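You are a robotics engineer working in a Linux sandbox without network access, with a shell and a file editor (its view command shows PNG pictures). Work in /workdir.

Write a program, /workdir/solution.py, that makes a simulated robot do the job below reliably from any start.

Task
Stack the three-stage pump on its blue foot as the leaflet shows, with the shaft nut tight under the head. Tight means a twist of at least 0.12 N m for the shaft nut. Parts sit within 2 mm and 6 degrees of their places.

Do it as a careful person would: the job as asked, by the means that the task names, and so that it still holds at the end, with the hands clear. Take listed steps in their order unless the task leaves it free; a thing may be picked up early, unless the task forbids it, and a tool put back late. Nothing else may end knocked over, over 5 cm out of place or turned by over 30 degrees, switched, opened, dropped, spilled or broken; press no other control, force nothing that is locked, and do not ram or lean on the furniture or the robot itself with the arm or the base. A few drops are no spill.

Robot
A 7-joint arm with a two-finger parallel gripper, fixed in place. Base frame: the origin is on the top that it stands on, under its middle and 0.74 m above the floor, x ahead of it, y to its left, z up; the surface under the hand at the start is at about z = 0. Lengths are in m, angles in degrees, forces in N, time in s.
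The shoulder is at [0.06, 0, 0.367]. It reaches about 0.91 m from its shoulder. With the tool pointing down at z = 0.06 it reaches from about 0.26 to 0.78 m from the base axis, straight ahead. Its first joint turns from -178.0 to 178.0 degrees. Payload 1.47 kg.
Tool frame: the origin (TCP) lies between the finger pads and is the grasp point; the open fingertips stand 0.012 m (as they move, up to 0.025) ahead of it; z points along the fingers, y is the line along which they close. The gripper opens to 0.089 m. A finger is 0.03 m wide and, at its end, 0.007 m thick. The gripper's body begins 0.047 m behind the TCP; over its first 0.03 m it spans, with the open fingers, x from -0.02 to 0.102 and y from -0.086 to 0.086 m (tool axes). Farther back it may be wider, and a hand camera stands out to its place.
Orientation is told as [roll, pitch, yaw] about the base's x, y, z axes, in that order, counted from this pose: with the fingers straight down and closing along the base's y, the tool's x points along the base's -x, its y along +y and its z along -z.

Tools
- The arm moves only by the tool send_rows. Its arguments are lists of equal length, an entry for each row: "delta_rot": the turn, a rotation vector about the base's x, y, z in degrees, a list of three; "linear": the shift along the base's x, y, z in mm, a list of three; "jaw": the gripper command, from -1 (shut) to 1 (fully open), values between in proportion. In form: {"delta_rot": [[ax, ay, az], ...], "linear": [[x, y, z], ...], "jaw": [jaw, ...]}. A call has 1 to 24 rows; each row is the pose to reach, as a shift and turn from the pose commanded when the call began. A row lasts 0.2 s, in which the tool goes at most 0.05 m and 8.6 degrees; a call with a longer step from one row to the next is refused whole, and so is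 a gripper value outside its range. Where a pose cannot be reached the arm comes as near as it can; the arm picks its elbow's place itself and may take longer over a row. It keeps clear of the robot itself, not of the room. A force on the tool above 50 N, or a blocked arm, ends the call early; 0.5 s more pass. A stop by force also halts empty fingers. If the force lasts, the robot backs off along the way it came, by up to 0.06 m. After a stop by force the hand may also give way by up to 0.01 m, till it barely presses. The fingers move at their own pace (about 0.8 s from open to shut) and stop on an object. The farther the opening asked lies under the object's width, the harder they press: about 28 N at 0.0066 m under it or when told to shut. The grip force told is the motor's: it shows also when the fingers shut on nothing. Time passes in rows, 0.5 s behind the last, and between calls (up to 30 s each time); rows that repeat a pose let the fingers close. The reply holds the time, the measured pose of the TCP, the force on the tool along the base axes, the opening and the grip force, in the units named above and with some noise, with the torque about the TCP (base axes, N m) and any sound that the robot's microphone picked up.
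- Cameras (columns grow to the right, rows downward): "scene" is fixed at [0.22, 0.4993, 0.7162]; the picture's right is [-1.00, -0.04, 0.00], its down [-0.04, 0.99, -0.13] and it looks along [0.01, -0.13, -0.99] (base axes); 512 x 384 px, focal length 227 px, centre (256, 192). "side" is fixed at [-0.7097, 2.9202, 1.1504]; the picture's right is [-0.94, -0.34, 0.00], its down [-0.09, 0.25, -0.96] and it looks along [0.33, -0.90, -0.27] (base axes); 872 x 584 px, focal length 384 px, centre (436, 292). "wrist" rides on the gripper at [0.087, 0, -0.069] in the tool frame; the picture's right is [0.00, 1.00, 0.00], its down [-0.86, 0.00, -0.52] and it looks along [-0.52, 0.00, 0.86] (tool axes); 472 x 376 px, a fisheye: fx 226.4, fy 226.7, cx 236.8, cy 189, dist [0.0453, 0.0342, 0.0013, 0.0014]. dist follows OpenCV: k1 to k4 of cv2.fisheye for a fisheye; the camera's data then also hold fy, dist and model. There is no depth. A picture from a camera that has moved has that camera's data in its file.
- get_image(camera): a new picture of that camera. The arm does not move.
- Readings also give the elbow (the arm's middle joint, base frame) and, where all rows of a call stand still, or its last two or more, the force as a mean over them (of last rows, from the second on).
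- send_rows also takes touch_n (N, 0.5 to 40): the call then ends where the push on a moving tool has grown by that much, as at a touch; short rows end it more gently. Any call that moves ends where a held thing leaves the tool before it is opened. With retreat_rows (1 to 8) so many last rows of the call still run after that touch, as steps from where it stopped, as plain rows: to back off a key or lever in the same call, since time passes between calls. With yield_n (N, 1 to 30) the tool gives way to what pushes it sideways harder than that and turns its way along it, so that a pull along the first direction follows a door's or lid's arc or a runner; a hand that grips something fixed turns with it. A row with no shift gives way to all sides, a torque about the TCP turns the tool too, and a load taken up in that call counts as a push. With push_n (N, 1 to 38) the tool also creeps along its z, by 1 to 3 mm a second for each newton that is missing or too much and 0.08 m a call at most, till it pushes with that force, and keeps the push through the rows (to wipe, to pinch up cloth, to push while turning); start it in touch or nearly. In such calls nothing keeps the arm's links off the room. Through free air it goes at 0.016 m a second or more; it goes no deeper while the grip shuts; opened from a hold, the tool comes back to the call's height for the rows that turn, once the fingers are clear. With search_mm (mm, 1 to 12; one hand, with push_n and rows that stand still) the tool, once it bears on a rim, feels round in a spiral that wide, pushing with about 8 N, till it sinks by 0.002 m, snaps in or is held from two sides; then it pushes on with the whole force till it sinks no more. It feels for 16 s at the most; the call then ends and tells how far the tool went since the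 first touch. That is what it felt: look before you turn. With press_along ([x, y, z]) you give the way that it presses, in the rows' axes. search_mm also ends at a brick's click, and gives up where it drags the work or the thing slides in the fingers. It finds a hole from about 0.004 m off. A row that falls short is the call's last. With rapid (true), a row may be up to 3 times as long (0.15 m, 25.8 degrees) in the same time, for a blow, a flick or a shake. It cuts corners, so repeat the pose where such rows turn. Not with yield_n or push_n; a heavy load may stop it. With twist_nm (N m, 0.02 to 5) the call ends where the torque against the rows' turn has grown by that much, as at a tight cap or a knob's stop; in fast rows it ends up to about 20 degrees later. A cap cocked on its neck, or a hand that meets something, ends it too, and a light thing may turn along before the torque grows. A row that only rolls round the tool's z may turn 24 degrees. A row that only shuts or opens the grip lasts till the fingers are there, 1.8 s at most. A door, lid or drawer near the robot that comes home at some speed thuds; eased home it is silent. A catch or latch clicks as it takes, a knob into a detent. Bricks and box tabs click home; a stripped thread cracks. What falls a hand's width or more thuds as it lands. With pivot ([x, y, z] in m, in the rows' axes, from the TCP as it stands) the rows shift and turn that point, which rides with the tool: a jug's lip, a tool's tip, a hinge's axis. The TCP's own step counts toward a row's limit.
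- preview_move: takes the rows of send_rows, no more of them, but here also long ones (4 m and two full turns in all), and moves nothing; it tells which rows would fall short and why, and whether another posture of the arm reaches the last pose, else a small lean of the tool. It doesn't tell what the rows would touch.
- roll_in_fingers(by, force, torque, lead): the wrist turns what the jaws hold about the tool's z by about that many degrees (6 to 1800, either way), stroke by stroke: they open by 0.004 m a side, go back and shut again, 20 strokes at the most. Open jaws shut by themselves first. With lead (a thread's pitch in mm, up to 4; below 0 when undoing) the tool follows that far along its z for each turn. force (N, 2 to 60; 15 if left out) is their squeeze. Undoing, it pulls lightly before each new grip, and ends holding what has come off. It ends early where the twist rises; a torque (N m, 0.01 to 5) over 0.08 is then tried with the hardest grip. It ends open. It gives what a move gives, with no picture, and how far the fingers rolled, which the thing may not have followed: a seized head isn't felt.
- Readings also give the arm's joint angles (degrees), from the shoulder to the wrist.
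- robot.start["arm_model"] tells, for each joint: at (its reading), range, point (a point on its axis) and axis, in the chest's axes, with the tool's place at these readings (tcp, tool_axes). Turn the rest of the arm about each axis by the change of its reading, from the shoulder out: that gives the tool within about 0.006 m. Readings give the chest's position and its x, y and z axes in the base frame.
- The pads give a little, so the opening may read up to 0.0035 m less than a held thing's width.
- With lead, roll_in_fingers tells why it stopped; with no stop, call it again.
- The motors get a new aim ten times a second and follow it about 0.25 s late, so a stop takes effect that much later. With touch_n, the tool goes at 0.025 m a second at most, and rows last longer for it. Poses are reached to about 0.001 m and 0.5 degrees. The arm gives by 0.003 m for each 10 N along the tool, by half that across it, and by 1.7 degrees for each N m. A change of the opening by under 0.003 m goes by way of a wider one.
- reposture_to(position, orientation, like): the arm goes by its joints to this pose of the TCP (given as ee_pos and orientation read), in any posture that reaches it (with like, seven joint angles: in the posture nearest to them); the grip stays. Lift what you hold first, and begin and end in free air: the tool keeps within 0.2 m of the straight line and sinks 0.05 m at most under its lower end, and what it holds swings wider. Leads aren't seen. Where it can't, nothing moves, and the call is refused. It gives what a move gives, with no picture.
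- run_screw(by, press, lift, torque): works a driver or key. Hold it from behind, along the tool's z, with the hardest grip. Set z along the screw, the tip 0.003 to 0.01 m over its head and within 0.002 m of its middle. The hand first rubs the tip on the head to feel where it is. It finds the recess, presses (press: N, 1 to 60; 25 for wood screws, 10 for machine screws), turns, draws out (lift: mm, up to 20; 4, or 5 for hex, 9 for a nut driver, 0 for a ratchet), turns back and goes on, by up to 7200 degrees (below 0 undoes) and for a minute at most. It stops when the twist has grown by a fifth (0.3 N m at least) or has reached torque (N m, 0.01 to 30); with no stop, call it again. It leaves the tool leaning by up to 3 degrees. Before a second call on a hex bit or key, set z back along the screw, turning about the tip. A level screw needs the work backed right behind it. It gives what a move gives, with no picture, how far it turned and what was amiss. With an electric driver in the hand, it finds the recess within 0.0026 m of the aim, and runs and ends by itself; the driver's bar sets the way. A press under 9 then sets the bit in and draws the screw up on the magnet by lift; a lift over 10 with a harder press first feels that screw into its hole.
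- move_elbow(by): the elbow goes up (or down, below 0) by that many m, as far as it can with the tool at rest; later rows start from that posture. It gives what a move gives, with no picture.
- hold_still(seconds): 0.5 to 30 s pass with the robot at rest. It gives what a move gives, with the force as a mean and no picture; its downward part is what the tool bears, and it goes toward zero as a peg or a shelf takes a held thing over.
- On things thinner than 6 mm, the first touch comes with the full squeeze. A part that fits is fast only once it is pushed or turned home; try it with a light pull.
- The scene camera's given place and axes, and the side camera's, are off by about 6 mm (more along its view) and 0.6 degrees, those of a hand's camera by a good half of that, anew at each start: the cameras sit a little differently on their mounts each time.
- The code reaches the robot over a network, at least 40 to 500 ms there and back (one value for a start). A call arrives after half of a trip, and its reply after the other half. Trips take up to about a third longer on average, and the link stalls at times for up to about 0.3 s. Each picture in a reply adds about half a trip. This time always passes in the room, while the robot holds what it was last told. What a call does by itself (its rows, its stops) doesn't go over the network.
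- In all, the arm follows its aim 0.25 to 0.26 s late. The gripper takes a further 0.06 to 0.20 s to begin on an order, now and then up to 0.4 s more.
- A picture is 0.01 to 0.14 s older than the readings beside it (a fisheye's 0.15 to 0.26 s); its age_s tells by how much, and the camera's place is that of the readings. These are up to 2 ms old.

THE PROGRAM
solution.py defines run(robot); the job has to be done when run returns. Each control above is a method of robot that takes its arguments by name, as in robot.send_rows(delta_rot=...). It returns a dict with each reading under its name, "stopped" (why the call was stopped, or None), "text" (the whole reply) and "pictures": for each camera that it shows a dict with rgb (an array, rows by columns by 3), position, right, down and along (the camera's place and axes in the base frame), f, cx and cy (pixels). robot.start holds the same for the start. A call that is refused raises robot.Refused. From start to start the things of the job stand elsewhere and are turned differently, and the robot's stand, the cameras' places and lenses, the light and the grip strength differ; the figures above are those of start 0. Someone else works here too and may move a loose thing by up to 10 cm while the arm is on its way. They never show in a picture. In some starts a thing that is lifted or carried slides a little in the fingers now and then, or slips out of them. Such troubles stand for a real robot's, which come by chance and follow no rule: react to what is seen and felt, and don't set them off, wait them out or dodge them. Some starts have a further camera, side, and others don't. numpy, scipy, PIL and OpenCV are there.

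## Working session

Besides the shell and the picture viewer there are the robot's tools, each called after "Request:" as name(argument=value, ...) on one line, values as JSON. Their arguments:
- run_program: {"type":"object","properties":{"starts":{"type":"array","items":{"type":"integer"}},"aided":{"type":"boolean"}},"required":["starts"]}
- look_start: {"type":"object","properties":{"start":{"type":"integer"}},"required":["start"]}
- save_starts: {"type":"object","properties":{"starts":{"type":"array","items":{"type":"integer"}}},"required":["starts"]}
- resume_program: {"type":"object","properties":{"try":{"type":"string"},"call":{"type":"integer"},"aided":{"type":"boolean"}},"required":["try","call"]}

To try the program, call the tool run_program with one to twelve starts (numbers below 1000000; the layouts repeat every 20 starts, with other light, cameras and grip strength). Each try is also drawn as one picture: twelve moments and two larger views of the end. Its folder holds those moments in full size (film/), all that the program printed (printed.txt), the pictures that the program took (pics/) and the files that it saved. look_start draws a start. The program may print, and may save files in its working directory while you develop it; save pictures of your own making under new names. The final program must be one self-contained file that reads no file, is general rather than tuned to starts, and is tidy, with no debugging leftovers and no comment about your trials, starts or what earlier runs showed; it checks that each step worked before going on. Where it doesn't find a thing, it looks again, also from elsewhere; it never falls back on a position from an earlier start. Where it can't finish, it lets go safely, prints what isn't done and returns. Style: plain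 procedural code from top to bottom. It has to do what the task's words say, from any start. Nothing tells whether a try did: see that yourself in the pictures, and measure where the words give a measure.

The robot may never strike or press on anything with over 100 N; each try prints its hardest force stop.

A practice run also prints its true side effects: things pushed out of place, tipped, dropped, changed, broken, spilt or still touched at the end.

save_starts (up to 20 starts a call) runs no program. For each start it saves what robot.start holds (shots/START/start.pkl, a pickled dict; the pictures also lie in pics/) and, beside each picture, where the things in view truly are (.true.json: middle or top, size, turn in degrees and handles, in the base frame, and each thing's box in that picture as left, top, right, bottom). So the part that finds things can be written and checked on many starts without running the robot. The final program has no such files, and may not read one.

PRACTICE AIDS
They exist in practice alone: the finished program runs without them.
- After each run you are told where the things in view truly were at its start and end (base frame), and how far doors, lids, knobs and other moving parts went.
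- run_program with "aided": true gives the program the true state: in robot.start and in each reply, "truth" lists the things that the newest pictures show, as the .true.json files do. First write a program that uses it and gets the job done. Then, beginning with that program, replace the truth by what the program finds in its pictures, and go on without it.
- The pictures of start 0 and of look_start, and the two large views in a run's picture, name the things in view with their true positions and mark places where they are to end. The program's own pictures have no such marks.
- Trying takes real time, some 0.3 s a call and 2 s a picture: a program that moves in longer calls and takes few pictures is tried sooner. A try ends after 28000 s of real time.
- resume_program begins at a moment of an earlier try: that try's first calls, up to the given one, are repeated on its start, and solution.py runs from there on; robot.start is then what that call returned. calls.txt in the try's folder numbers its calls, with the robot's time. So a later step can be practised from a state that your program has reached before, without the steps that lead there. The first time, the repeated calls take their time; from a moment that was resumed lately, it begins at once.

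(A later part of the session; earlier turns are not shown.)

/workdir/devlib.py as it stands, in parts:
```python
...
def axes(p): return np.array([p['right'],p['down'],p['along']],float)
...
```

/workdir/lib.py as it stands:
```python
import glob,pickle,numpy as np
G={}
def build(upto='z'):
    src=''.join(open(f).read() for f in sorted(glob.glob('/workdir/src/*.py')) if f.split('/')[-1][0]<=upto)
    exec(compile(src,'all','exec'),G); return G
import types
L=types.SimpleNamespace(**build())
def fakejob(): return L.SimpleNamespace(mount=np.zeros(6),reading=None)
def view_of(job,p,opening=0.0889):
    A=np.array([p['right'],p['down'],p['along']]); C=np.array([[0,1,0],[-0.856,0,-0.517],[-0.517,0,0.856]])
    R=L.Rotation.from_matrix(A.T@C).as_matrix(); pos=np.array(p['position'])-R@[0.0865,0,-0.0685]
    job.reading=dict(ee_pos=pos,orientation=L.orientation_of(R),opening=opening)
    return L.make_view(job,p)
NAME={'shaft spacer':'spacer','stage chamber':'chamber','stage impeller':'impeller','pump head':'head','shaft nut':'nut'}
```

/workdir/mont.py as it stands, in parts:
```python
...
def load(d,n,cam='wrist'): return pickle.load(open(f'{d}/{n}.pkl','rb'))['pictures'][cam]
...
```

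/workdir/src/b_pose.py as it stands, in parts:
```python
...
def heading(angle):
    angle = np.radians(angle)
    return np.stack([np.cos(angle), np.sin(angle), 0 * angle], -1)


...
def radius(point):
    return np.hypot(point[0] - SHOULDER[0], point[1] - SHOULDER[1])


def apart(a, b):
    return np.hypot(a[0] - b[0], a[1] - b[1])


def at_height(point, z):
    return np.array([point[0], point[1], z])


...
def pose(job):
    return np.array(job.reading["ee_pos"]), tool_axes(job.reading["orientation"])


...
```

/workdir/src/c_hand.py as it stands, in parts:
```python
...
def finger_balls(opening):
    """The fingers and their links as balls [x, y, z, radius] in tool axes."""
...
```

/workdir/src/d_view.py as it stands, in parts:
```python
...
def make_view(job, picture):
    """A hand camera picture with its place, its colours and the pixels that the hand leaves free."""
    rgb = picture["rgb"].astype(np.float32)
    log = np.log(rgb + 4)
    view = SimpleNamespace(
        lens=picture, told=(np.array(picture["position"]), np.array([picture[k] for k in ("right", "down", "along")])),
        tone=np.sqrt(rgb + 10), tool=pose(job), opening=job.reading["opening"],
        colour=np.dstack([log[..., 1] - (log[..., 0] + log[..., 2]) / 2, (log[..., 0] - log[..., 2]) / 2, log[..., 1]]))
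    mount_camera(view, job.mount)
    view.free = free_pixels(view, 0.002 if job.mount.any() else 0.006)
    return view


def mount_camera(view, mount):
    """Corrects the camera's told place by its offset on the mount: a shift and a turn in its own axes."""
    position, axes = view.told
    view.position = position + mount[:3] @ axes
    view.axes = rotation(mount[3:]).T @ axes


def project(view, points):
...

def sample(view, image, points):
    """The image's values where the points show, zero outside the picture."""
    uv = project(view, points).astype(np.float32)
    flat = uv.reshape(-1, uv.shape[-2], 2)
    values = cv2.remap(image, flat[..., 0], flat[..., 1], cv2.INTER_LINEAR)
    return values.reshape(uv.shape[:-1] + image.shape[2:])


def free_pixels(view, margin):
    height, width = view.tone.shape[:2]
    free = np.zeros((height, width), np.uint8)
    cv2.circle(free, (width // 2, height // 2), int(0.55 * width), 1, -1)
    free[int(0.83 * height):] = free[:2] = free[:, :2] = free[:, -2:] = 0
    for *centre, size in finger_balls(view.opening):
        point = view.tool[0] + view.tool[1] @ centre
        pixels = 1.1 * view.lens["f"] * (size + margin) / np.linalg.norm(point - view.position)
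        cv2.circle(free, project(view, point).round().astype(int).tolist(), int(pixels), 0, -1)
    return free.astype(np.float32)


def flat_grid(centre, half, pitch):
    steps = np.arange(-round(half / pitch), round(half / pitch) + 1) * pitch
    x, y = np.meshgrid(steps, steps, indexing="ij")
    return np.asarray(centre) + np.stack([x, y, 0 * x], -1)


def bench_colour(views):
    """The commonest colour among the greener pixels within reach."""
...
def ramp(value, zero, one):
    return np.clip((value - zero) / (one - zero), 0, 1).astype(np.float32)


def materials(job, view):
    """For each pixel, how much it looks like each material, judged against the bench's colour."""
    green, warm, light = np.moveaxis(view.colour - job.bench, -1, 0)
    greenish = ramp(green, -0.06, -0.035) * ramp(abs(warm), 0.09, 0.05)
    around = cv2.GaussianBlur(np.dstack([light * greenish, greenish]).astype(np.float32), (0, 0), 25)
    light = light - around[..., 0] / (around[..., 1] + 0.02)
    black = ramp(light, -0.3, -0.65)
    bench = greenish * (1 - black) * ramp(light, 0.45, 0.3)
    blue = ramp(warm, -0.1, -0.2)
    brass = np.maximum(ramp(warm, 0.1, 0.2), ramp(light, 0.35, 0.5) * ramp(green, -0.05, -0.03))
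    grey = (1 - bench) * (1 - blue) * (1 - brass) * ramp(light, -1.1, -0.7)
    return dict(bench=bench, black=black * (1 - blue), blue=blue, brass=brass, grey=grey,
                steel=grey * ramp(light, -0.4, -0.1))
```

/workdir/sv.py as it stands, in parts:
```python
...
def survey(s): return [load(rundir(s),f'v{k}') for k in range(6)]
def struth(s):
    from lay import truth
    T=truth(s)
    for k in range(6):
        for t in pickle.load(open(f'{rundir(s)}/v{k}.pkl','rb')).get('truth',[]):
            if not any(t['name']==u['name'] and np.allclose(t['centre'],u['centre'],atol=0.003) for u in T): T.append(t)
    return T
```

View /workdir/tmp/m.png

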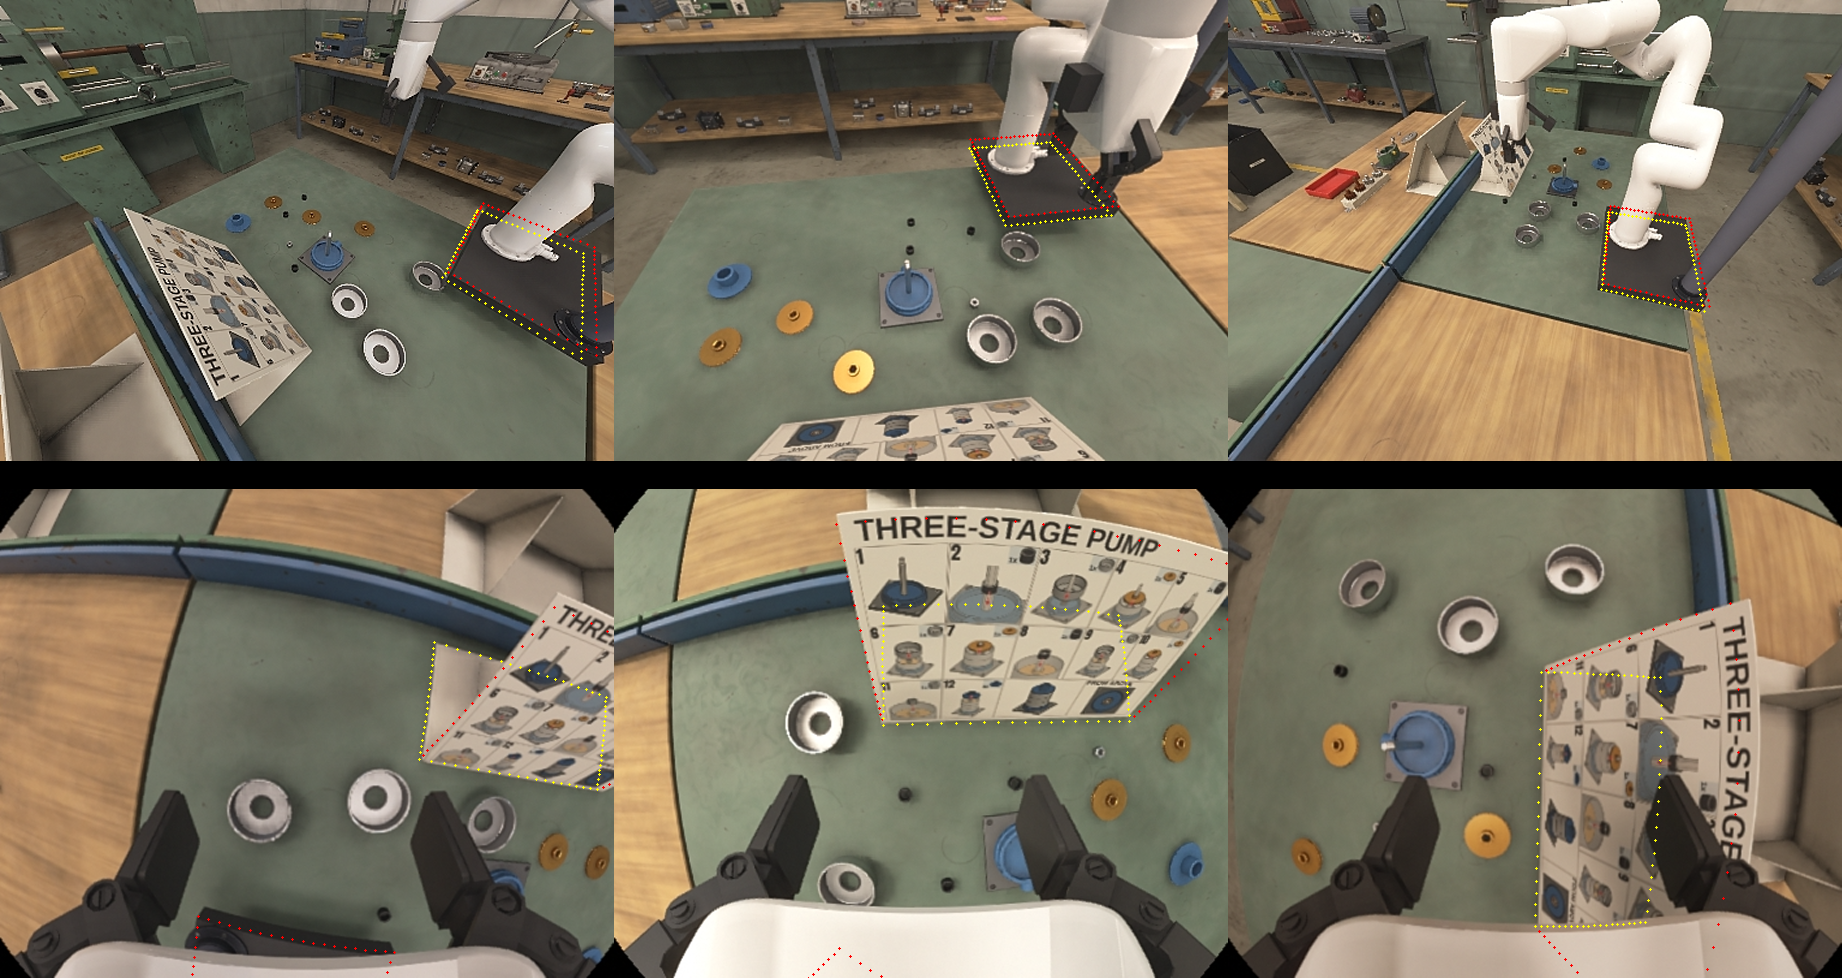

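```bash
cd /workdir; python3 - <<'E'
s=open('src/d_view.py').read()
s=s.replace('''def free_pixels(view, margin):
    height, width = view.tone.shape[:2]
    free = np.zeros((height, width), np.uint8)
    cv2.circle(free, (width // 2, height // 2), int(0.55 * width), 1, -1)
    free[int(0.83 * height):] = free[:2] = free[:, :2] = free[:, -2:] = 0
    for *centre, size in finger_balls(view.opening):
        point = view.tool[0] + view.tool[1] @ centre
        pixels = 1.1 * view.lens["f"] * (size + margin) / np.linalg.norm(point - view.position)
        cv2.circle(free, project(view, point).round().astype(int).tolist(), int(pixels), 0, -1)
    return free.astype(np.float32)
''','''def without_balls(view, mask, balls):
    """The mask with the pixels cleared that these balls hide."""
    mask = mask.copy()
    for ball in balls:
        sight = ball[:3] - view.position
        if sight @ view.axes[2] > 0.2 * np.linalg.norm(sight):
            pixels = 1.1 * view.lens["f"] * ball[3] / np.linalg.norm(sight)
            cv2.circle(mask, project(view, ball[:3]).round().astype(int).tolist(), round(pixels), 0, -1)
    return mask


def free_pixels(view, margin):
    height, width = view.colour.shape[:2]
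    free = np.zeros((height, width), np.float32)
    cv2.circle(free, (width // 2, height // 2), int(0.55 * width), 1, -1)
    free[int(0.82 * height):] = free[:2] = free[:, :2] = free[:, -2:] = 0
    return without_balls(view, free, placed(finger_balls(view.opening), *view.tool) + [0, 0, 0, margin])
''')
s=s.replace('''    view = SimpleNamespace(
        lens=picture,''','''    tone = cv2.GaussianBlur(np.sqrt(rgb + 10), (0, 0), 0.6)
    view = SimpleNamespace(
        lens=picture,''')
s=s.replace('''tone=np.sqrt(rgb + 10), tool=pose(job), opening=job.reading["opening"],''','''tool=pose(job), opening=job.reading["opening"], materials=None,
        slopes=[cv2.Sobel(tone, -1, 1, 0) / 8, cv2.Sobel(tone, -1, 0, 1) / 8],''')
s=s.replace("0.002 if job.mount.any() else 0.006","0.001 if job.mount.any() else 0.006")
s=s.replace('''    green, warm, light = np.moveaxis''','''    if view.materials:
        return view.materials
    green, warm, light = np.moveaxis''')
s=s.replace('''    return dict(bench=bench, black=black * (1 - blue), blue=blue, brass=brass, grey=grey,
                steel=grey * ramp(light, -0.4, -0.1))
''','''    view.materials = dict(bench=bench, black=black * (1 - blue), blue=blue, brass=brass, grey=grey,
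                          steel=grey * ramp(light, -0.4, -0.1))
    return view.materials


def band_kernel(inner, outer, pitch):
    distance = np.linalg.norm(flat_grid(np.zeros(3), outer + pitch, pitch), axis=-1)
    band = ramp(distance, inner - pitch / 2, inner + pitch / 2) * ramp(distance, outer + pitch / 2, outer - pitch / 2)
    return band / band.sum()
''')
s=s.replace('''    flat = uv.reshape(-1, uv.shape[-2], 2)
    values = cv2.remap(image, flat[..., 0], flat[..., 1], cv2.INTER_LINEAR)
    return values.reshape(uv.shape[:-1] + image.shape[2:])''','''    return pixels_at(image, uv)''')
s=s.replace('''def sample(view, image, points):
    """The image's values where the points show, zero outside the picture."""
    uv = project(view, points).astype(np.float32)
    return pixels_at(image, uv)''','''def pixels_at(image, uv):
    flat = uv.astype(np.float32).reshape(-1, uv.shape[-2], 2)
    values = cv2.remap(image, flat[..., 0], flat[..., 1], cv2.INTER_LINEAR)
    return values.reshape(uv.shape[:-1] + image.shape[2:])


def sample(view, image, points):
    """The image's values where the points show, zero outside the picture."""
    return pixels_at(image, project(view, points))''')
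open('src/d_view.py','w').write(s)
s=open('src/c_hand.py').read()
s+='''def placed(balls, position, axes):
    """Balls given in tool axes, in the base frame; the pose may be a stack of poses."""
    centres = np.asarray(position)[..., None, :] + balls[:, :3] @ np.swapaxes(axes, -1, -2)
    return np.concatenate([centres, np.broadcast_to(balls[:, 3:], centres.shape[:-1] + (1,))], -1).reshape(-1, 4)


'''
open('src/c_hand.py','w').write(s)
E
cat > src/e_find.py <<'E'
# ---------------------------------------------------------------- finding things on the bench

# Seen from above: the height of the thing's middle, then (material, inner radius, outer radius, share expected).
LOOKS = {
    "foot": (0.025, [("blue", 0.012, 0.04, 0.9), ("grey", 0.056, 0.064, 0.7), ("bench", 0.095, 0.11, 0.6)]),
    "head": (0.014, [("blue", 0.018, 0.041, 0.9), ("bench", 0.052, 0.062, 0.7)]),
    "chamber": (0.019, [("grey", 0.024, 0.043, 0.8), ("bench", 0.058, 0.068, 0.7)]),
    "impeller": (0.007, [("brass", 0.012, 0.033, 0.9), ("bench", 0.04, 0.05, 0.7)]),
    "spacer": (0.008, [("black", 0.004, 0.011, 0.75), ("bench", 0.018, 0.025, 0.7)]),
    "nut": (0.01, [("steel", 0.003, 0.009, 0.5), ("bench", 0.016, 0.023, 0.75)]),
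}
RADIUS = dict(foot=0.066, head=0.0455, chamber=0.0455, impeller=0.036, spacer=0.0105, nut=0.01)
HEIGHT = dict(head=0.038, chamber=0.038, impeller=0.016, spacer=0.016, nut=0.015)
SHAFT_TOP = 0.132


def open_pixels(job, view):
    """The pixels hidden neither by the hand nor by the pump."""
    if job.foot is None:
        return view.free
    balls = [[*job.foot[:2], z, 0.009] for z in np.arange(0.03, SHAFT_TOP, 0.005)]
    balls += [[*job.foot[:2], z, 0.045] for z in np.arange(0.02, job.stack_top, 0.01)]
    return without_balls(view, view.free, np.array(balls))


def things_in_view(job, view, kinds):
    """What one picture shows standing on the bench."""
    height = view.position[2]
    pitch = height / 190
    grid = flat_grid(at_height(view.position, 0.012), 1.3 * height, pitch)
    uv = project(view, grid)
    free = pixels_at(open_pixels(job, view), uv)
    found = []
    for kind in kinds:
        z, bands = LOOKS[kind]
        score = fit = 1.0
        for material, inner, outer, expected in bands:
            kernel = band_kernel(inner, outer, pitch)
            share = cv2.filter2D(pixels_at(materials(job, view)[material], uv) * free, -1, kernel)
            share /= np.maximum(cv2.filter2D(free, -1, kernel), 0.6)
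            score, fit = score * np.minimum(share / expected, 1.0), fit * share
        peaks = (fit == maximum_filter(fit, int(2 * RADIUS[kind] / pitch))) & (score > 0.88)
        for index in map(tuple, np.argwhere(peaks)):
            sight = grid[index] - view.position
            place = at_height(view.position + sight * (z - height) / sight[2], 0.0)
            if radius(place) < 0.95:
                found.append(SimpleNamespace(kind=kind, place=place, flats=None,
                                             doubt=0.015 * np.linalg.norm(sight) / fit[index]))
    return found


def shows_bare_bench(job, view, thing):
    """Whether the picture shows clearly that the thing is not at its place."""
    z, ((material, inner, outer, expected), *_) = LOOKS[thing.kind]
    sight = thing.place - view.position
    if np.linalg.norm(sight) > min(0.7, 1.6 * view.position[2]):
        return False
    slack = min(thing.doubt, 0.012) if RADIUS[thing.kind] < 0.02 else 0.0
    centres = flat_grid(at_height(thing.place, z), slack, 0.003).reshape(-1, 1, 3)
    band = centres + heading(np.arange(0, 360, 15)) * np.resize([0.75 * inner + 0.25 * outer, 0.75 * outer], (24, 1))
    if sample(view, open_pixels(job, view), band).mean() < 0.9:
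        return False
    return sample(view, materials(job, view)[material], band).mean(-1).max() < 0.4 * expected


def note_things(job, views):
    """Brings the list of loose parts up to date with new pictures."""
    sightings = [thing for view in views for thing in things_in_view(job, view, HEIGHT)]
    sightings.sort(key=lambda thing: (RADIUS[thing.kind] < 0.02, thing.doubt))
    kept = []
    for thing in sightings + job.things:
        taken = [(other.place, RADIUS[other.kind]) for other in kept] + [(job.foot, 0.08)]
        if (all(apart(thing.place, place) > 0.85 * (RADIUS[thing.kind] + size) for place, size in taken)
                and not any(kind == thing.kind and apart(thing.place, place) < 0.02 for kind, place in job.mirages)
                and polytope_gap(job.leaflet, thing.place + UP * 0.005) > 0
                and not any(shows_bare_bench(job, view, thing) for view in views)):
            kept.append(thing)
    job.things = kept


def find_leaflet(job, views):
    """Fits the leaning sheet behind the foot; returns the faces of the space that it and its stand take."""
    on_sheet = [(x, s) for x in np.linspace(-0.2, 0.2, 7) for s in (0.012, 0.08, 0.16, 0.24)]
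    beside = [(x, s) for x in (-0.222, 0.222) for s in (0.0, 0.03, 0.06, 0.1)]
    points = np.array([(x, s * 0.5, s * 0.866) for x, s in on_sheet + beside]
                      + [(x, -0.012, 0.0) for x in np.linspace(-0.2, 0.2, 9)])
    inside = np.arange(len(points)) < len(on_sheet)

    def best_of(directions, backs, sides):
        direction, back, side = (a.ravel() for a in np.meshgrid(directions, backs, sides))
        behind, along = heading(direction)[:, None], heading(direction - 90)[:, None]
        world = (job.foot + along * (side[:, None] + points[:, 0])[..., None]
                 + behind * (back[:, None] + points[:, 1])[..., None] + UP * points[:, 2:])
        seen = sum(sample(v, np.dstack([materials(job, v)["bench"] * v.free, v.free]), world) for v in views)
        bench = (seen[..., 0] + 0.1) / (seen[..., 1] + 0.2)
        score = bench[:, ~inside].mean(1) - bench[:, inside].mean(1)
        k = score.argmax()
        return direction[k], back[k], side[k], score[k]

    fine = np.linspace(-1, 1, 11)
    direction, back, side, _ = best_of(np.arange(0, 360, 7.5), np.arange(0.1, 0.4, 0.02), np.arange(-0.24, 0.25, 0.03))
    direction, back, side, score = best_of(direction + 7 * fine, back + 0.025 * fine, side + 0.04 * fine)
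    if score < 0.55:
        return None
    behind, along = heading(direction), heading(direction - 90)
    edge = job.foot + behind * back + along * side
    return faces([(0.5 * UP - 0.866 * behind, edge), (UP, UP * 0.27), (behind, edge + behind * 0.6),
                  (along, edge + along * 0.215), (-along, edge - along * 0.215)])


# ---------------------------------------------------------------- measuring the foot and the camera's mount

def screw_places(foot, turn):
    return at_height(foot, 0.011) + heading(turn + 45 + 90 * np.arange(4)) * 0.056 * np.sqrt(2)


def screw_likeness(view, centre, half, pitch):
    """A grid at the height of the screw heads, and how much each point looks like a dark head."""
    pad = int(0.008 / pitch) + 1
    grid = flat_grid(at_height(centre, 0.011), half + pad * pitch, pitch)
    light, free = sample(view, view.colour[..., 2].copy(), grid), sample(view, view.free, grid)
    rim = band_kernel(0.005, 0.0072, pitch)
    around = cv2.filter2D(light, -1, rim)
    uneven = np.sqrt(np.maximum(cv2.filter2D(light ** 2, -1, rim) - around ** 2, 0))
    likeness = around - cv2.filter2D(light, -1, band_kernel(0.0025, 0.0046, pitch)) - 0.7 * uneven
    likeness *= cv2.filter2D(free, -1, rim) > 0.99
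    return grid[pad:-pad, pad:-pad], likeness[pad:-pad, pad:-pad]


def place_plate(view, near):
    """The rough middle and turn of the foot's plate from one picture above it."""
    grid, likeness = screw_likeness(view, near, 0.11, 0.001)
    likeness = maximum_filter(likeness.clip(0, 0.3), 3)
    best = []
    for turn in range(90):
        corners = np.round((screw_places(np.zeros(3), turn)[:, :2]) / 0.001).astype(int) + 110
        total = sum(likeness[i - 25:i + 26, j - 25:j + 26] for i, j in corners)
        i, j = np.unravel_index(total.argmax(), total.shape)
        best.append((total.max(), turn, at_height(grid[85 + i, 85 + j], 0.0)))
    _, turn, centre = max(best, key=lambda entry: entry[0])
    return centre, float(turn)


def screws_seen(view, foot, turn, within):
    """The pixels of the screw heads that show, by their number."""
    seen = {}
    for number, place in enumerate(screw_places(foot, turn)):
        grid, likeness = screw_likeness(view, place, within, 0.0002)
        index = np.unravel_index(likeness.argmax(), likeness.shape)
        if likeness[index] > 0.06 and 0 < min(index) and max(index) < len(grid) - 1:
            seen[number] = project(view, grid[index])
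    return seen


def fit_foot(job, views):
    """Solves for the foot's place and the camera's mount together; tells whether the pictures agree."""
    for within in (0.008, 0.004, 0.003):
        sightings = [(view, screws_seen(view, job.foot, job.foot_turn, within)) for view in views]

        def misses(x):
            places, out = screw_places(x[:2] / 1000, x[2]), [x[3:] / [30, 30, 30, 3, 3, 3]]
            for view, seen in sightings:
                mount_camera(view, x[3:] * [0.001, 0.001, 0.001, 1, 1, 1])
                out += [project(view, places[number]) - pixel for number, pixel in seen.items()]
            return np.concatenate(out)

        guess = np.r_[job.foot[:2] * 1000, job.foot_turn, job.mount[:3] * 1000, job.mount[3:]]
        x = least_squares(misses, guess, loss="soft_l1", f_scale=0.3).x
        job.foot, job.foot_turn, job.mount = at_height(x[:2] / 1000, 0.0), x[2], np.r_[x[3:6] / 1000, x[6:]]
        left = np.abs(misses(x)[6:])
    return (left < 0.5).sum() >= 22 and np.median(left) < 0.3


# ---------------------------------------------------------------- measuring a part by its edges

# The round edges that show from above, as (radius, height over the part's underside).
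RINGS = {
    "spacer": [(0.0104, 0.016), (0.0073, 0.0)],
    "chamber": [(0.0453, 0.038), (0.0428, 0.038), (0.0188, 0.009), (0.0146, 0.009)],
    "impeller": [(0.0358, 0.0072), (0.0106, 0.016)],
    "nut": [(0.0052, 0.015)],
    "head": [(0.0453, 0.011), (0.0194, 0.038), (0.0138, 0.038)],
}


def ring_edges(rings):
    """Points on the rings and their directions along them."""
    angles = np.arange(0, 360, 7.5)
    return (np.vstack([heading(angles) * r + UP * z for r, z in rings]),
            np.vstack([heading(angles + 90)] * len(rings)))


def hexagon_edges(across, z, flats):
    angles = np.repeat(flats + 60 * np.arange(6), 5)
    along = heading(angles + 90)
    return heading(angles) * across / 2 + along * np.resize(np.linspace(-0.2, 0.2, 5), (30, 1)) * across + UP * z, along


def edge_match(view, edges, places, tilt=np.eye(3)):
    """How well the picture's edges follow the model's, for each of the places."""
    points = np.reshape(places, (-1, 1, 3)) + edges[0] @ tilt.T
    uv = project(view, points)
    along = project(view, points + edges[1] @ tilt.T * 1e-4) - uv
    along /= np.linalg.norm(along, axis=-1, keepdims=True)
    du, dv = (pixels_at(slope, uv) for slope in view.slopes)
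    crossing = np.linalg.norm(du * along[..., 1:] - dv * along[..., :1], axis=-1)
    running = np.linalg.norm(du * along[..., :1] + dv * along[..., 1:], axis=-1)
    free = pixels_at(view.free, uv)
    return ((np.sqrt(crossing) - np.sqrt(running)) * free).sum(-1) / np.maximum(free.sum(-1), 0.3 * free.shape[-1])


def best_place(view, edges, near, within, tilt=np.eye(3)):
    """The place near the given one, at the same height, where the model's edges fit best, and how well."""
    for half, pitch in ((within, 0.0006), (0.0008, 0.0001)):
        places = flat_grid(near, half, pitch).reshape(-1, 3)
        match = edge_match(view, edges, places, tilt)
        near = places[match.argmax()]
    return near, match.max()


def find_flats(view, across, z, place, tilt=np.eye(3)):
    """The direction of a hexagon's flats, and how well it fits."""
    angles = np.arange(0, 60, 1.0)
    match = np.array([edge_match(view, hexagon_edges(across, z, a), flat_grid(place, 0.0003, 0.0003), tilt).max()
                      for a in angles])
    return np.degrees(np.angle(np.sum((match - match.mean()).clip(0) * np.exp(6j * np.radians(angles))))) / 6, match.max()


E
cat > src/f_room.py <<'E'
# ---------------------------------------------------------------- keeping clear of things

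def faces(planes):
    """A convex space from (outward normal, point) pairs."""
    return np.array([[*normal, -np.dot(normal, point)] for normal, point in planes])


def polytope_gap(space, points):
    if space is None:
        return np.inf
    return (points @ space[:, :3].T + space[:, 3]).max(-1)


E
cat >> lib.py <<'E'
def fakejob(): return L.SimpleNamespace(mount=np.zeros(6),reading=None,foot=None,stack_top=0.033,things=[],mirages=[],leaflet=None)
E
cat > t_find.py <<'E'
from lib import *; from sv import *; from lay import FOOT; import time
mins={}; ims=[];lab=[]
for s in range(20):
    job=fakejob(); V=[view_of(job,p) for p in survey(s)]; job.bench=L.bench_colour(V); t0=time.time()
    F=sorted([t for v in V for t in L.things_in_view(job,v,['foot'])],key=lambda t:t.doubt); job.foot=F[0].place
    job.leaflet=L.find_leaflet(job,V); t1=time.time()
    le=[t for t in struth(s) if t['name']=='leaflet' and L.apart(t['centre'],job.foot)<0.45]
    e='none'
    if job.leaflet is not None and le:
        t=le[0]; a=np.radians(t['yaw']); u=np.array([np.cos(a),np.sin(a),0]); v=np.array([-u[1],u[0],0]); c=np.array([*t['centre'][:2],0])
        e=np.round(1000*np.r_[[job.leaflet[0]@np.r_[c+i*u*.21-v*.0965,1] for i in (-1,1)],job.leaflet[3]@np.r_[c+u*.21-v*.0965,1]])
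    L.note_things(job,V); D=job.things
    T=[(NAME[t['name']],t['centre']) for t in struth(s) if t['name'] in NAME]
    out=[]
    for k,c in T:
        m=[d for d in D if d.kind==k and L.apart(d.place,c)<0.025]
        if not m: out.append(f'{k} r{L.radius(c):.2f}')
        else: mins.setdefault(k,[]).append((m[0].doubt,L.apart(m[0].place,c))); D=[d for d in D if d is not m[0]]
    print(s,len(F),round(L.apart(job.foot,FOOT[s]),3),e,out,[(d.kind,*np.round(d.place[:2],2).tolist()) for d in D][:5],round(t1-t0,1),round(time.time()-t1,1))
for k,v in mins.items(): v=np.array(v); print(k,np.round(np.percentile(v[:,0],[0,50,100]),4),np.round(np.percentile(v[:,1],[50,100]),4))
E
python3 t_find.py
```

```text
0 1 0.002 [ -6.  -3. -15.] ['impeller r0.22', 'head r0.18'] [('nut', 0.38, 0.32), ('spacer', 0.43, 0.55), ('spacer', 0.48, 0.53), ('nut', -0.14, 0.22)] 0.9 1.3
1 1 0.007 [ 14. -61.  66.] ['head r0.16'] [('nut', -0.14, 0.29), ('nut', -0.16, 0.34)] 0.9 1.3
2 4 0.007 [ 5. -4.  4.] ['spacer r0.41'] [('nut', 0.41, 0.3)] 0.8 1.3
3 4 0.009 none [] [('impeller', -0.21, 0.55), ('impeller', -0.21, 0.62), ('nut', 0.37, 0.38), ('nut', 0.31, 0.37)] 0.9 1.3
4 4 0.005 [ 3. -4.  2.] [] [] 0.9 1.3
5 4 0.007 [ -1.   5. -10.] [] [] 0.8 1.3
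6 2 0.009 [ 10.   2. -11.] [] [('chamber', 0.27, -0.55), ('nut', 0.42, -0.27), ('spacer', -0.13, 0.18)] 0.8 1.3
7 2 0.006 none ['impeller r0.23'] [('nut', 0.02, 0.33)] 0.8 1.3
8 4 0.008 none ['chamber r0.22'] [('nut', 0.38, 0.38), ('nut', 0.93, -0.13)] 0.9 1.3
9 4 0.003 [13. -1.  2.] [] [('nut', 0.31, -0.13), ('nut', 0.12, 0.44), ('nut', 0.92, -0.13)] 0.8 1.3
10 1 0.012 [ -3.  14. -14.] ['chamber r0.22'] [('chamber', 0.34, -0.52)] 0.9 1.3
11 1 0.009 [  5.  -1. -10.] ['spacer r0.18', 'chamber r0.24'] [('chamber', 0.32, -0.52), ('nut', 0.24, 0.21), ('nut', 0.52, 0.13)] 0.9 1.3
12 2 0.006 [ 6. -8.  2.] ['spacer r0.22'] [('nut', 1.0, 0.04)] 0.8 1.3
13 2 0.016 [6. 2. 9.] ['chamber r0.23'] [('nut', 0.43, 0.18), ('nut', 0.53, 0.29)] 0.9 1.3
14 1 0.004 [-2. -5.  7.] ['spacer r0.23', 'chamber r0.17', 'chamber r0.19'] [] 0.9 1.3
15 2 0.003 [ 4. -4. -3.] ['chamber r0.24'] [('nut', 0.28, 0.13), ('nut', 0.3, 0.11), ('spacer', 0.5, 0.31)] 0.9 1.3
16 4 0.02 none ['spacer r0.44'] [('chamber', 0.63, 0.02), ('nut', 0.4, -0.31), ('nut', 0.5, -0.74), ('nut', 0.56, -0.74)] 0.8 1.3
17 2 0.017 [8. 2. 1.] ['spacer r0.21', 'chamber r0.23'] [('impeller', 0.2, 0.63), ('nut', 0.23, 0.2), ('nut', 0.3, -0.54)] 0.8 1.3
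18 1 0.008 [-0. -4. -7.] ['spacer r0.24'] [('nut', 0.28, 0.22), ('nut', 0.39, 0.34)] 0.8 1.3
19 2 0.011 [ 3. -4. -1.] ['chamber r0.17'] [] 0.8 1.3
spacer [0.0074 0.0083 0.0098] [0.0056 0.0125]
chamber [0.0065 0.0069 0.0112] [0.0051 0.0213]
impeller [0.0065 0.0072 0.0094] [0.0054 0.0142]
nut [0.0074 0.0082 0.0105] [0.0045 0.0091]
head [0.0066 0.0077 0.0092] [0.0046 0.0159]
```

```bash
cd /workdir; python3 - <<'E'
s=open('src/e_find.py').read()
a=s.index('def note_things'); b=s.index('# ---------------------------------------------------------------- measuring the foot')
s=s[:a]+'''def note_things(job, views):
    """Brings the list of loose parts up to date with new pictures."""
    sightings = [thing for view in views for thing in things_in_view(job, view, HEIGHT)]
    sightings.sort(key=lambda thing: (RADIUS[thing.kind] < 0.02, thing.doubt))
    kept = []
    for thing in sightings + job.things:
        if (apart(thing.place, job.foot) < 0.07 + RADIUS[thing.kind] * 0.8
                or polytope_gap(job.leaflet, thing.place + UP * 0.005) < 0
                or any(kind == thing.kind and apart(thing.place, place) < 0.02 for kind, place in job.mirages)
                or any(shows_bare_bench(job, view, thing) for view in views)):
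            continue
        same = [other for other in kept
                if apart(thing.place, other.place) < 0.9 * (RADIUS[thing.kind] + RADIUS[other.kind])]
        if not same:
            kept.append(thing)
        elif same[0].kind == thing.kind:
            same[0].support += thing.support
    job.things = kept


def find_leaflet(job, views):
    """Fits the leaning sheet behind the foot; returns the faces of the space that it and its stand take."""
    pictures = [np.dstack([materials(job, view)["bench"] * view.free, view.free]) for view in views]

    def best_of(directions, backs, sides, slack):
        sheet = [(x, s) for x in np.linspace(slack - 0.21, 0.21 - slack, 7) for s in (slack, 0.08, 0.16, 0.24)]
        beside = [(x, s) for x in (-0.21 - slack, 0.21 + slack) for s in (0.0, 0.02, 0.05, 0.08)]
        points = np.array([(x, s * 0.5, s * 0.866) for x, s in sheet + beside]
                          + [(x, -slack, 0.0) for x in np.linspace(-0.2, 0.2, 9)])
        direction, back, side = (a.ravel() for a in np.meshgrid(directions, backs, sides))
        world = (job.foot + heading(direction - 90)[:, None] * (side[:, None] + points[:, 0])[..., None]
                 + heading(direction)[:, None] * (back[:, None] + points[:, 1])[..., None] + UP * points[:, 2:])
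        seen = sum(sample(view, picture, world) for view, picture in zip(views, pictures))
        bench = (seen[..., 0] + 0.1) / (seen[..., 1] + 0.2)
        score = bench[:, len(sheet):].mean(1) - bench[:, :len(sheet)].mean(1)
        k = score.argmax()
        return direction[k], back[k], side[k], score[k]

    fine = np.linspace(-1, 1, 11)
    direction, back, side, score = best_of(np.arange(0, 360, 6), np.arange(0.08, 0.36, 0.02),
                                           np.arange(-0.21, 0.22, 0.03), 0.022)
    direction, back, side, _ = best_of(direction + 7 * fine, back + 0.025 * fine, side + 0.04 * fine, 0.01)
    job.dbg = score
    if score < 0.55:
        return None
    behind, along = heading(direction), heading(direction - 90)
    edge = job.foot + behind * back + along * side
    return faces([(0.5 * UP - 0.866 * behind, edge), (UP, UP * 0.27), (behind, edge + behind * 0.6),
                  (along, edge + along * 0.215), (-along, edge - along * 0.215)])


'''+s[b:]
s=s.replace("place=place, flats=None,","place=place, flats=None, support=fit[index] / BEST_FIT(kind),") if 0 else s.replace("place=place, flats=None,","place=place, flats=None, support=score[index] ** 8,")
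open('src/e_find.py','w').write(s)
s=open('t_find.py').read()
s=s.replace("e,out,[(d.kind,*np.round(d.place[:2],2).tolist()) for d in D][:5],round(t1-t0,1),round(time.time()-t1,1))","round(float(job.dbg),2),e,[(d.kind,round(float(d.support),1)) for d in D][:5])").replace("m[0].doubt","m[0].support").replace("[0,50,100]","[0,10,50]")
open('t_find.py','w').write(s)
E
python3 t_find.py
cat > t_cal.py <<'E'
from lib import *; from mont import *
job=fakejob(); P=[load('runs/005_start9',f'f{n}') for n in range(18)]
for n,p in enumerate(P): print(n,np.round(p['position'],2),round(np.degrees(np.arctan2(-p['down'][1],-p['down'][0]))),round(np.degrees(np.arccos(-p['along'][2]))),end=' | ')
print()
import time
for idx in (range(18),(0,1,2,3),(0,2,4,6),(1,3,8,12),(5,7,9,11),(10,13,15,17)):
    job=fakejob(); V=[view_of(job,P[i]) for i in idx]; t0=time.time()
    job.foot,job.foot_turn=L.place_plate(V[0],np.array([0.443,0.322,0])); f0=job.foot
    ok=L.fit_foot(job,V); print(ok,np.round(f0*1000,1)[:2],np.round(job.foot*1000,2)[:2],round(job.foot_turn,2),np.round(job.mount*[1e3,1e3,1e3,1,1,1],2),round(time.time()-t0,1))
E
python3 t_cal.py
```

```text
0 1 0.002 0.9 [-6. -3. -7.] [('nut', 2.0), ('spacer', 0.7), ('spacer', 1.7), ('nut', 0.4)]
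1 1 0.007 0.55 none [('nut', 1.0), ('nut', 0.5)]
2 4 0.007 0.86 [ 3. -3. -1.] [('nut', 0.7)]
3 4 0.009 0.89 none [('impeller', 0.8), ('nut', 0.9), ('nut', 0.6)]
4 4 0.005 0.89 [-3. -4.  3.] []
5 4 0.007 0.87 [ 6.  8. -8.] []
6 2 0.009 0.84 [ 9.  3. -8.] [('chamber', 0.6), ('spacer', 0.4)]
7 2 0.006 0.55 [ 17. -62.  60.] [('nut', 0.4)]
8 4 0.008 0.89 none [('nut', 0.4)]
9 4 0.003 0.89 [ 7.  2. -1.] [('nut', 0.4), ('nut', 1.0), ('nut', 0.4)]
10 1 0.012 0.81 [-2.  5. -3.] [('chamber', 1.0)]
11 1 0.009 0.81 [ 4.  0. -9.] [('chamber', 1.0), ('nut', 0.6), ('nut', 0.6)]
12 2 0.006 0.88 [ 7. -1. -4.] [('nut', 0.5)]
13 2 0.016 0.85 [-1.  4. -1.] [('nut', 0.4), ('nut', 0.5)]
14 1 0.004 0.81 [-1. -5.  7.] []
15 2 0.003 0.88 [ 4. -4. -3.] [('nut', 0.5), ('nut', 0.4)]
16 4 0.02 0.5 none [('chamber', 0.7), ('nut', 0.6), ('nut', 0.7), ('nut', 0.7)]
17 2 0.017 0.85 [1. 2. 3.] [('impeller', 1.0), ('nut', 0.4), ('nut', 0.5)]
18 1 0.008 0.91 [-0. -4. -7.] [('nut', 0.8), ('nut', 1.0)]
19 2 0.011 0.84 [ 3. -4. -1.] []
spacer [0.5023 1.     2.    ] [0.0056 0.0125]
chamber [0.8714 1.     2.    ] [0.0051 0.0213]
impeller [1.     2.     3.5549] [0.0054 0.0142]
nut [1.  1.  3.5] [0.0045 0.0091]
head [2. 2. 3.] [0.0046 0.0159]
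0 [0.43 0.33 0.24] 120 31 | 1 [0.43 0.33 0.2 ] 120 31 | 2 [0.39 0.4  0.24] 120 31 | 3 [0.36 0.45 0.2 ] 120 31 | 4 [0.34 0.48 0.14] 120 31 | 5 [0.43 0.33 0.24] 50 31 | 6 [0.43 0.33 0.2 ] 50 31 | 7 [0.49 0.4  0.24] 50 31 | 8 [0.52 0.44 0.2 ] 50 31 | 9 [0.54 0.46 0.14] 50 31 | 10 [0.43 0.33 0.24] -20 31 | 11 [0.43 0.33 0.2 ] -20 31 | 12 [0.51 0.3  0.24] -20 31 | 13 [0.56 0.28 0.2 ] -20 31 | 14 [0.59 0.27 0.14] -20 31 | 15 [0.43 0.33 0.24] -80 31 | 16 [0.43 0.33 0.2 ] -80 31 | 17 [0.44 0.24 0.24] -80 31 | 
True [437. 333.] [435.3  330.14] 0.02 [-4.54  0.61  4.36  0.09  0.2  -0.13] 1.6
True [437. 333.] [438.72 338.25] -0.04 [ 1.87 -3.48  2.06  0.22  0.33  0.03] 0.4
True [437. 333.] [435.26 330.18] 0.06 [-6.13  0.67  4.51  0.14  0.56  0.1 ] 0.4
True [438. 334.] [435.28 330.1 ] 0.03 [-4.73  1.    4.71  0.2   0.24 -0.13] 0.4
True [439. 329.] [435.36 330.22] 0.03 [-4.71  0.1   3.97 -0.04  0.24 -0.11] 0.4
True [436. 325.] [435.31 330.4 ] 0.04 [-4.6   0.78  4.17  0.05  0.2  -0.18] 0.4
```

```bash
cd /workdir; python3 - <<'E'
s=open('src/e_find.py').read()
s=s.replace('''    pictures = [np.dstack([materials(job, view)["bench"] * view.free, view.free]) for view in views]
''','''    pictures = [cv2.blur(materials(job, view)["bench"], (3, 3)) * view.free for view in views]
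''')
s=s.replace('''        seen = sum(sample(view, picture, world) for view, picture in zip(views, pictures))
        bench = (seen[..., 0] + 0.1) / (seen[..., 1] + 0.2)
''','''        bench = np.max([sample(view, picture, world) for view, picture in zip(views, pictures)], 0)
''')
open('src/e_find.py','w').write(s)
E
python3 t_find.py | cut -c1-45 | head -20 | paste - -
cat > t_ring.py <<'E'
from lib import *; from mont import *
job=fakejob(); job.mount=np.array([-4.54e-3,0.61e-3,4.36e-3,0.09,0.2,-0.13])
T=dict(spacer=(0.549,0.264),imp=(0.446,0.16),head=(0.67,0.269),ch=(0.301,0.407),nut=(0.379,0.43)); K=dict(imp='impeller',ch='chamber')
ims=[]
for n in 'spacer_t spacer_t2 spacer_o imp_t imp_o head_t head_o ch_t ch_o nut_t'.split():
    v=view_of(job,load('runs/004_start9',n)); k=n.split('_')[0]; c=np.array([*T[k],0]); kind=K.get(k,k)
    E=L.ring_edges(L.RINGS[kind]); p,m=L.best_place(v,E,c+[0.005,-0.004,0],0.012); _,m2=L.best_place(v,E,c+[0.03,0.02,0],0.012)
    x=''
    if kind=='impeller': x=[np.round(L.find_flats(v,a,z,p),2).tolist() for a,z in((0.0142,0.016),(0.0126,0.0))]
    if kind=='nut': x=[np.round(L.find_flats(v,a,z,p),2).tolist() for a,z in((0.017,0.015),(0.017,0.013))]
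    print(n,np.round(v.position[2],2),np.round((p-c)*1000,2)[:2],round(m,2),round(m2,2),x)
E
python3 t_ring.py
```

```text
0 1 0.002 1.0 [ -1.   1. -11.] [('nut', 2.0),	1 1 0.007 0.87 [ 128. -101. -411.] [('nut', 0
2 4 0.007 1.0 [ 2.  5. -4.] [('nut', 0.7)]	3 4 0.009 1.0 none [('impeller', 0.8), ('nut'
4 4 0.005 1.0 [ 1. -0. -5.] []	5 4 0.007 0.99 [ 6.  8. -8.] []
6 2 0.009 1.0 [  4.   7. -11.] [('chamber', 0	7 2 0.006 0.8 [ 17. -62.  60.] [('nut', 0.4)]
8 4 0.008 1.0 none [('nut', 0.4)]	9 4 0.003 1.0 [10.  7. -5.] [('nut', 0.4), ('
10 1 0.012 0.98 [ 3.  9. -3.] [('chamber', 1.	11 1 0.009 0.98 [ 4.  0. -7.] [('chamber', 1.
12 2 0.006 1.0 [ 7. -1. -4.] [('nut', 0.5)]	13 2 0.016 1.0 [ 2. 10.  2.] [('nut', 0.4), (
14 1 0.004 0.97 [ 3. -1.  7.] []	15 2 0.003 1.0 [12. 12. -6.] [('nut', 0.5), (
16 4 0.02 0.76 [ 139. -103. -347.] [('chamber	17 2 0.017 1.0 [ 4.  8. -7.] [('impeller', 1.
18 1 0.008 1.0 [ 4.  0. -7.] [('nut', 0.8), (	19 2 0.011 1.0 [ 7.  1. -9.] []
spacer_t 0.13 [ -7.8 -16.8] 0.0 0.0 
spacer_t2 0.1 [0.2 0.5] 0.66 0.08 
spacer_o 0.1 [-0.1  0.6] 0.39 0.1 
imp_t 0.1 [-0.3 -0.1] 0.9 0.1 [[26.91, 1.46], [26.76, 0.47]]
imp_o 0.11 [-0.4  0.2] 0.93 0.15 [[26.2, 1.64], [-15.34, 0.15]]
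head_t 0.1 [0.6 0. ] 0.7 0.08 
head_o 0.13 [0.5 0. ] 0.68 0.09 
ch_t 0.18 [ -7.8 -16.8] 0.0 0.0 
ch_o 0.18 [0.4 0. ] 0.42 0.0 
nut_t 0.18 [-0.2 -0.3] 1.54 0.06 [[14.72, 1.16], [14.77, 1.24]]
```

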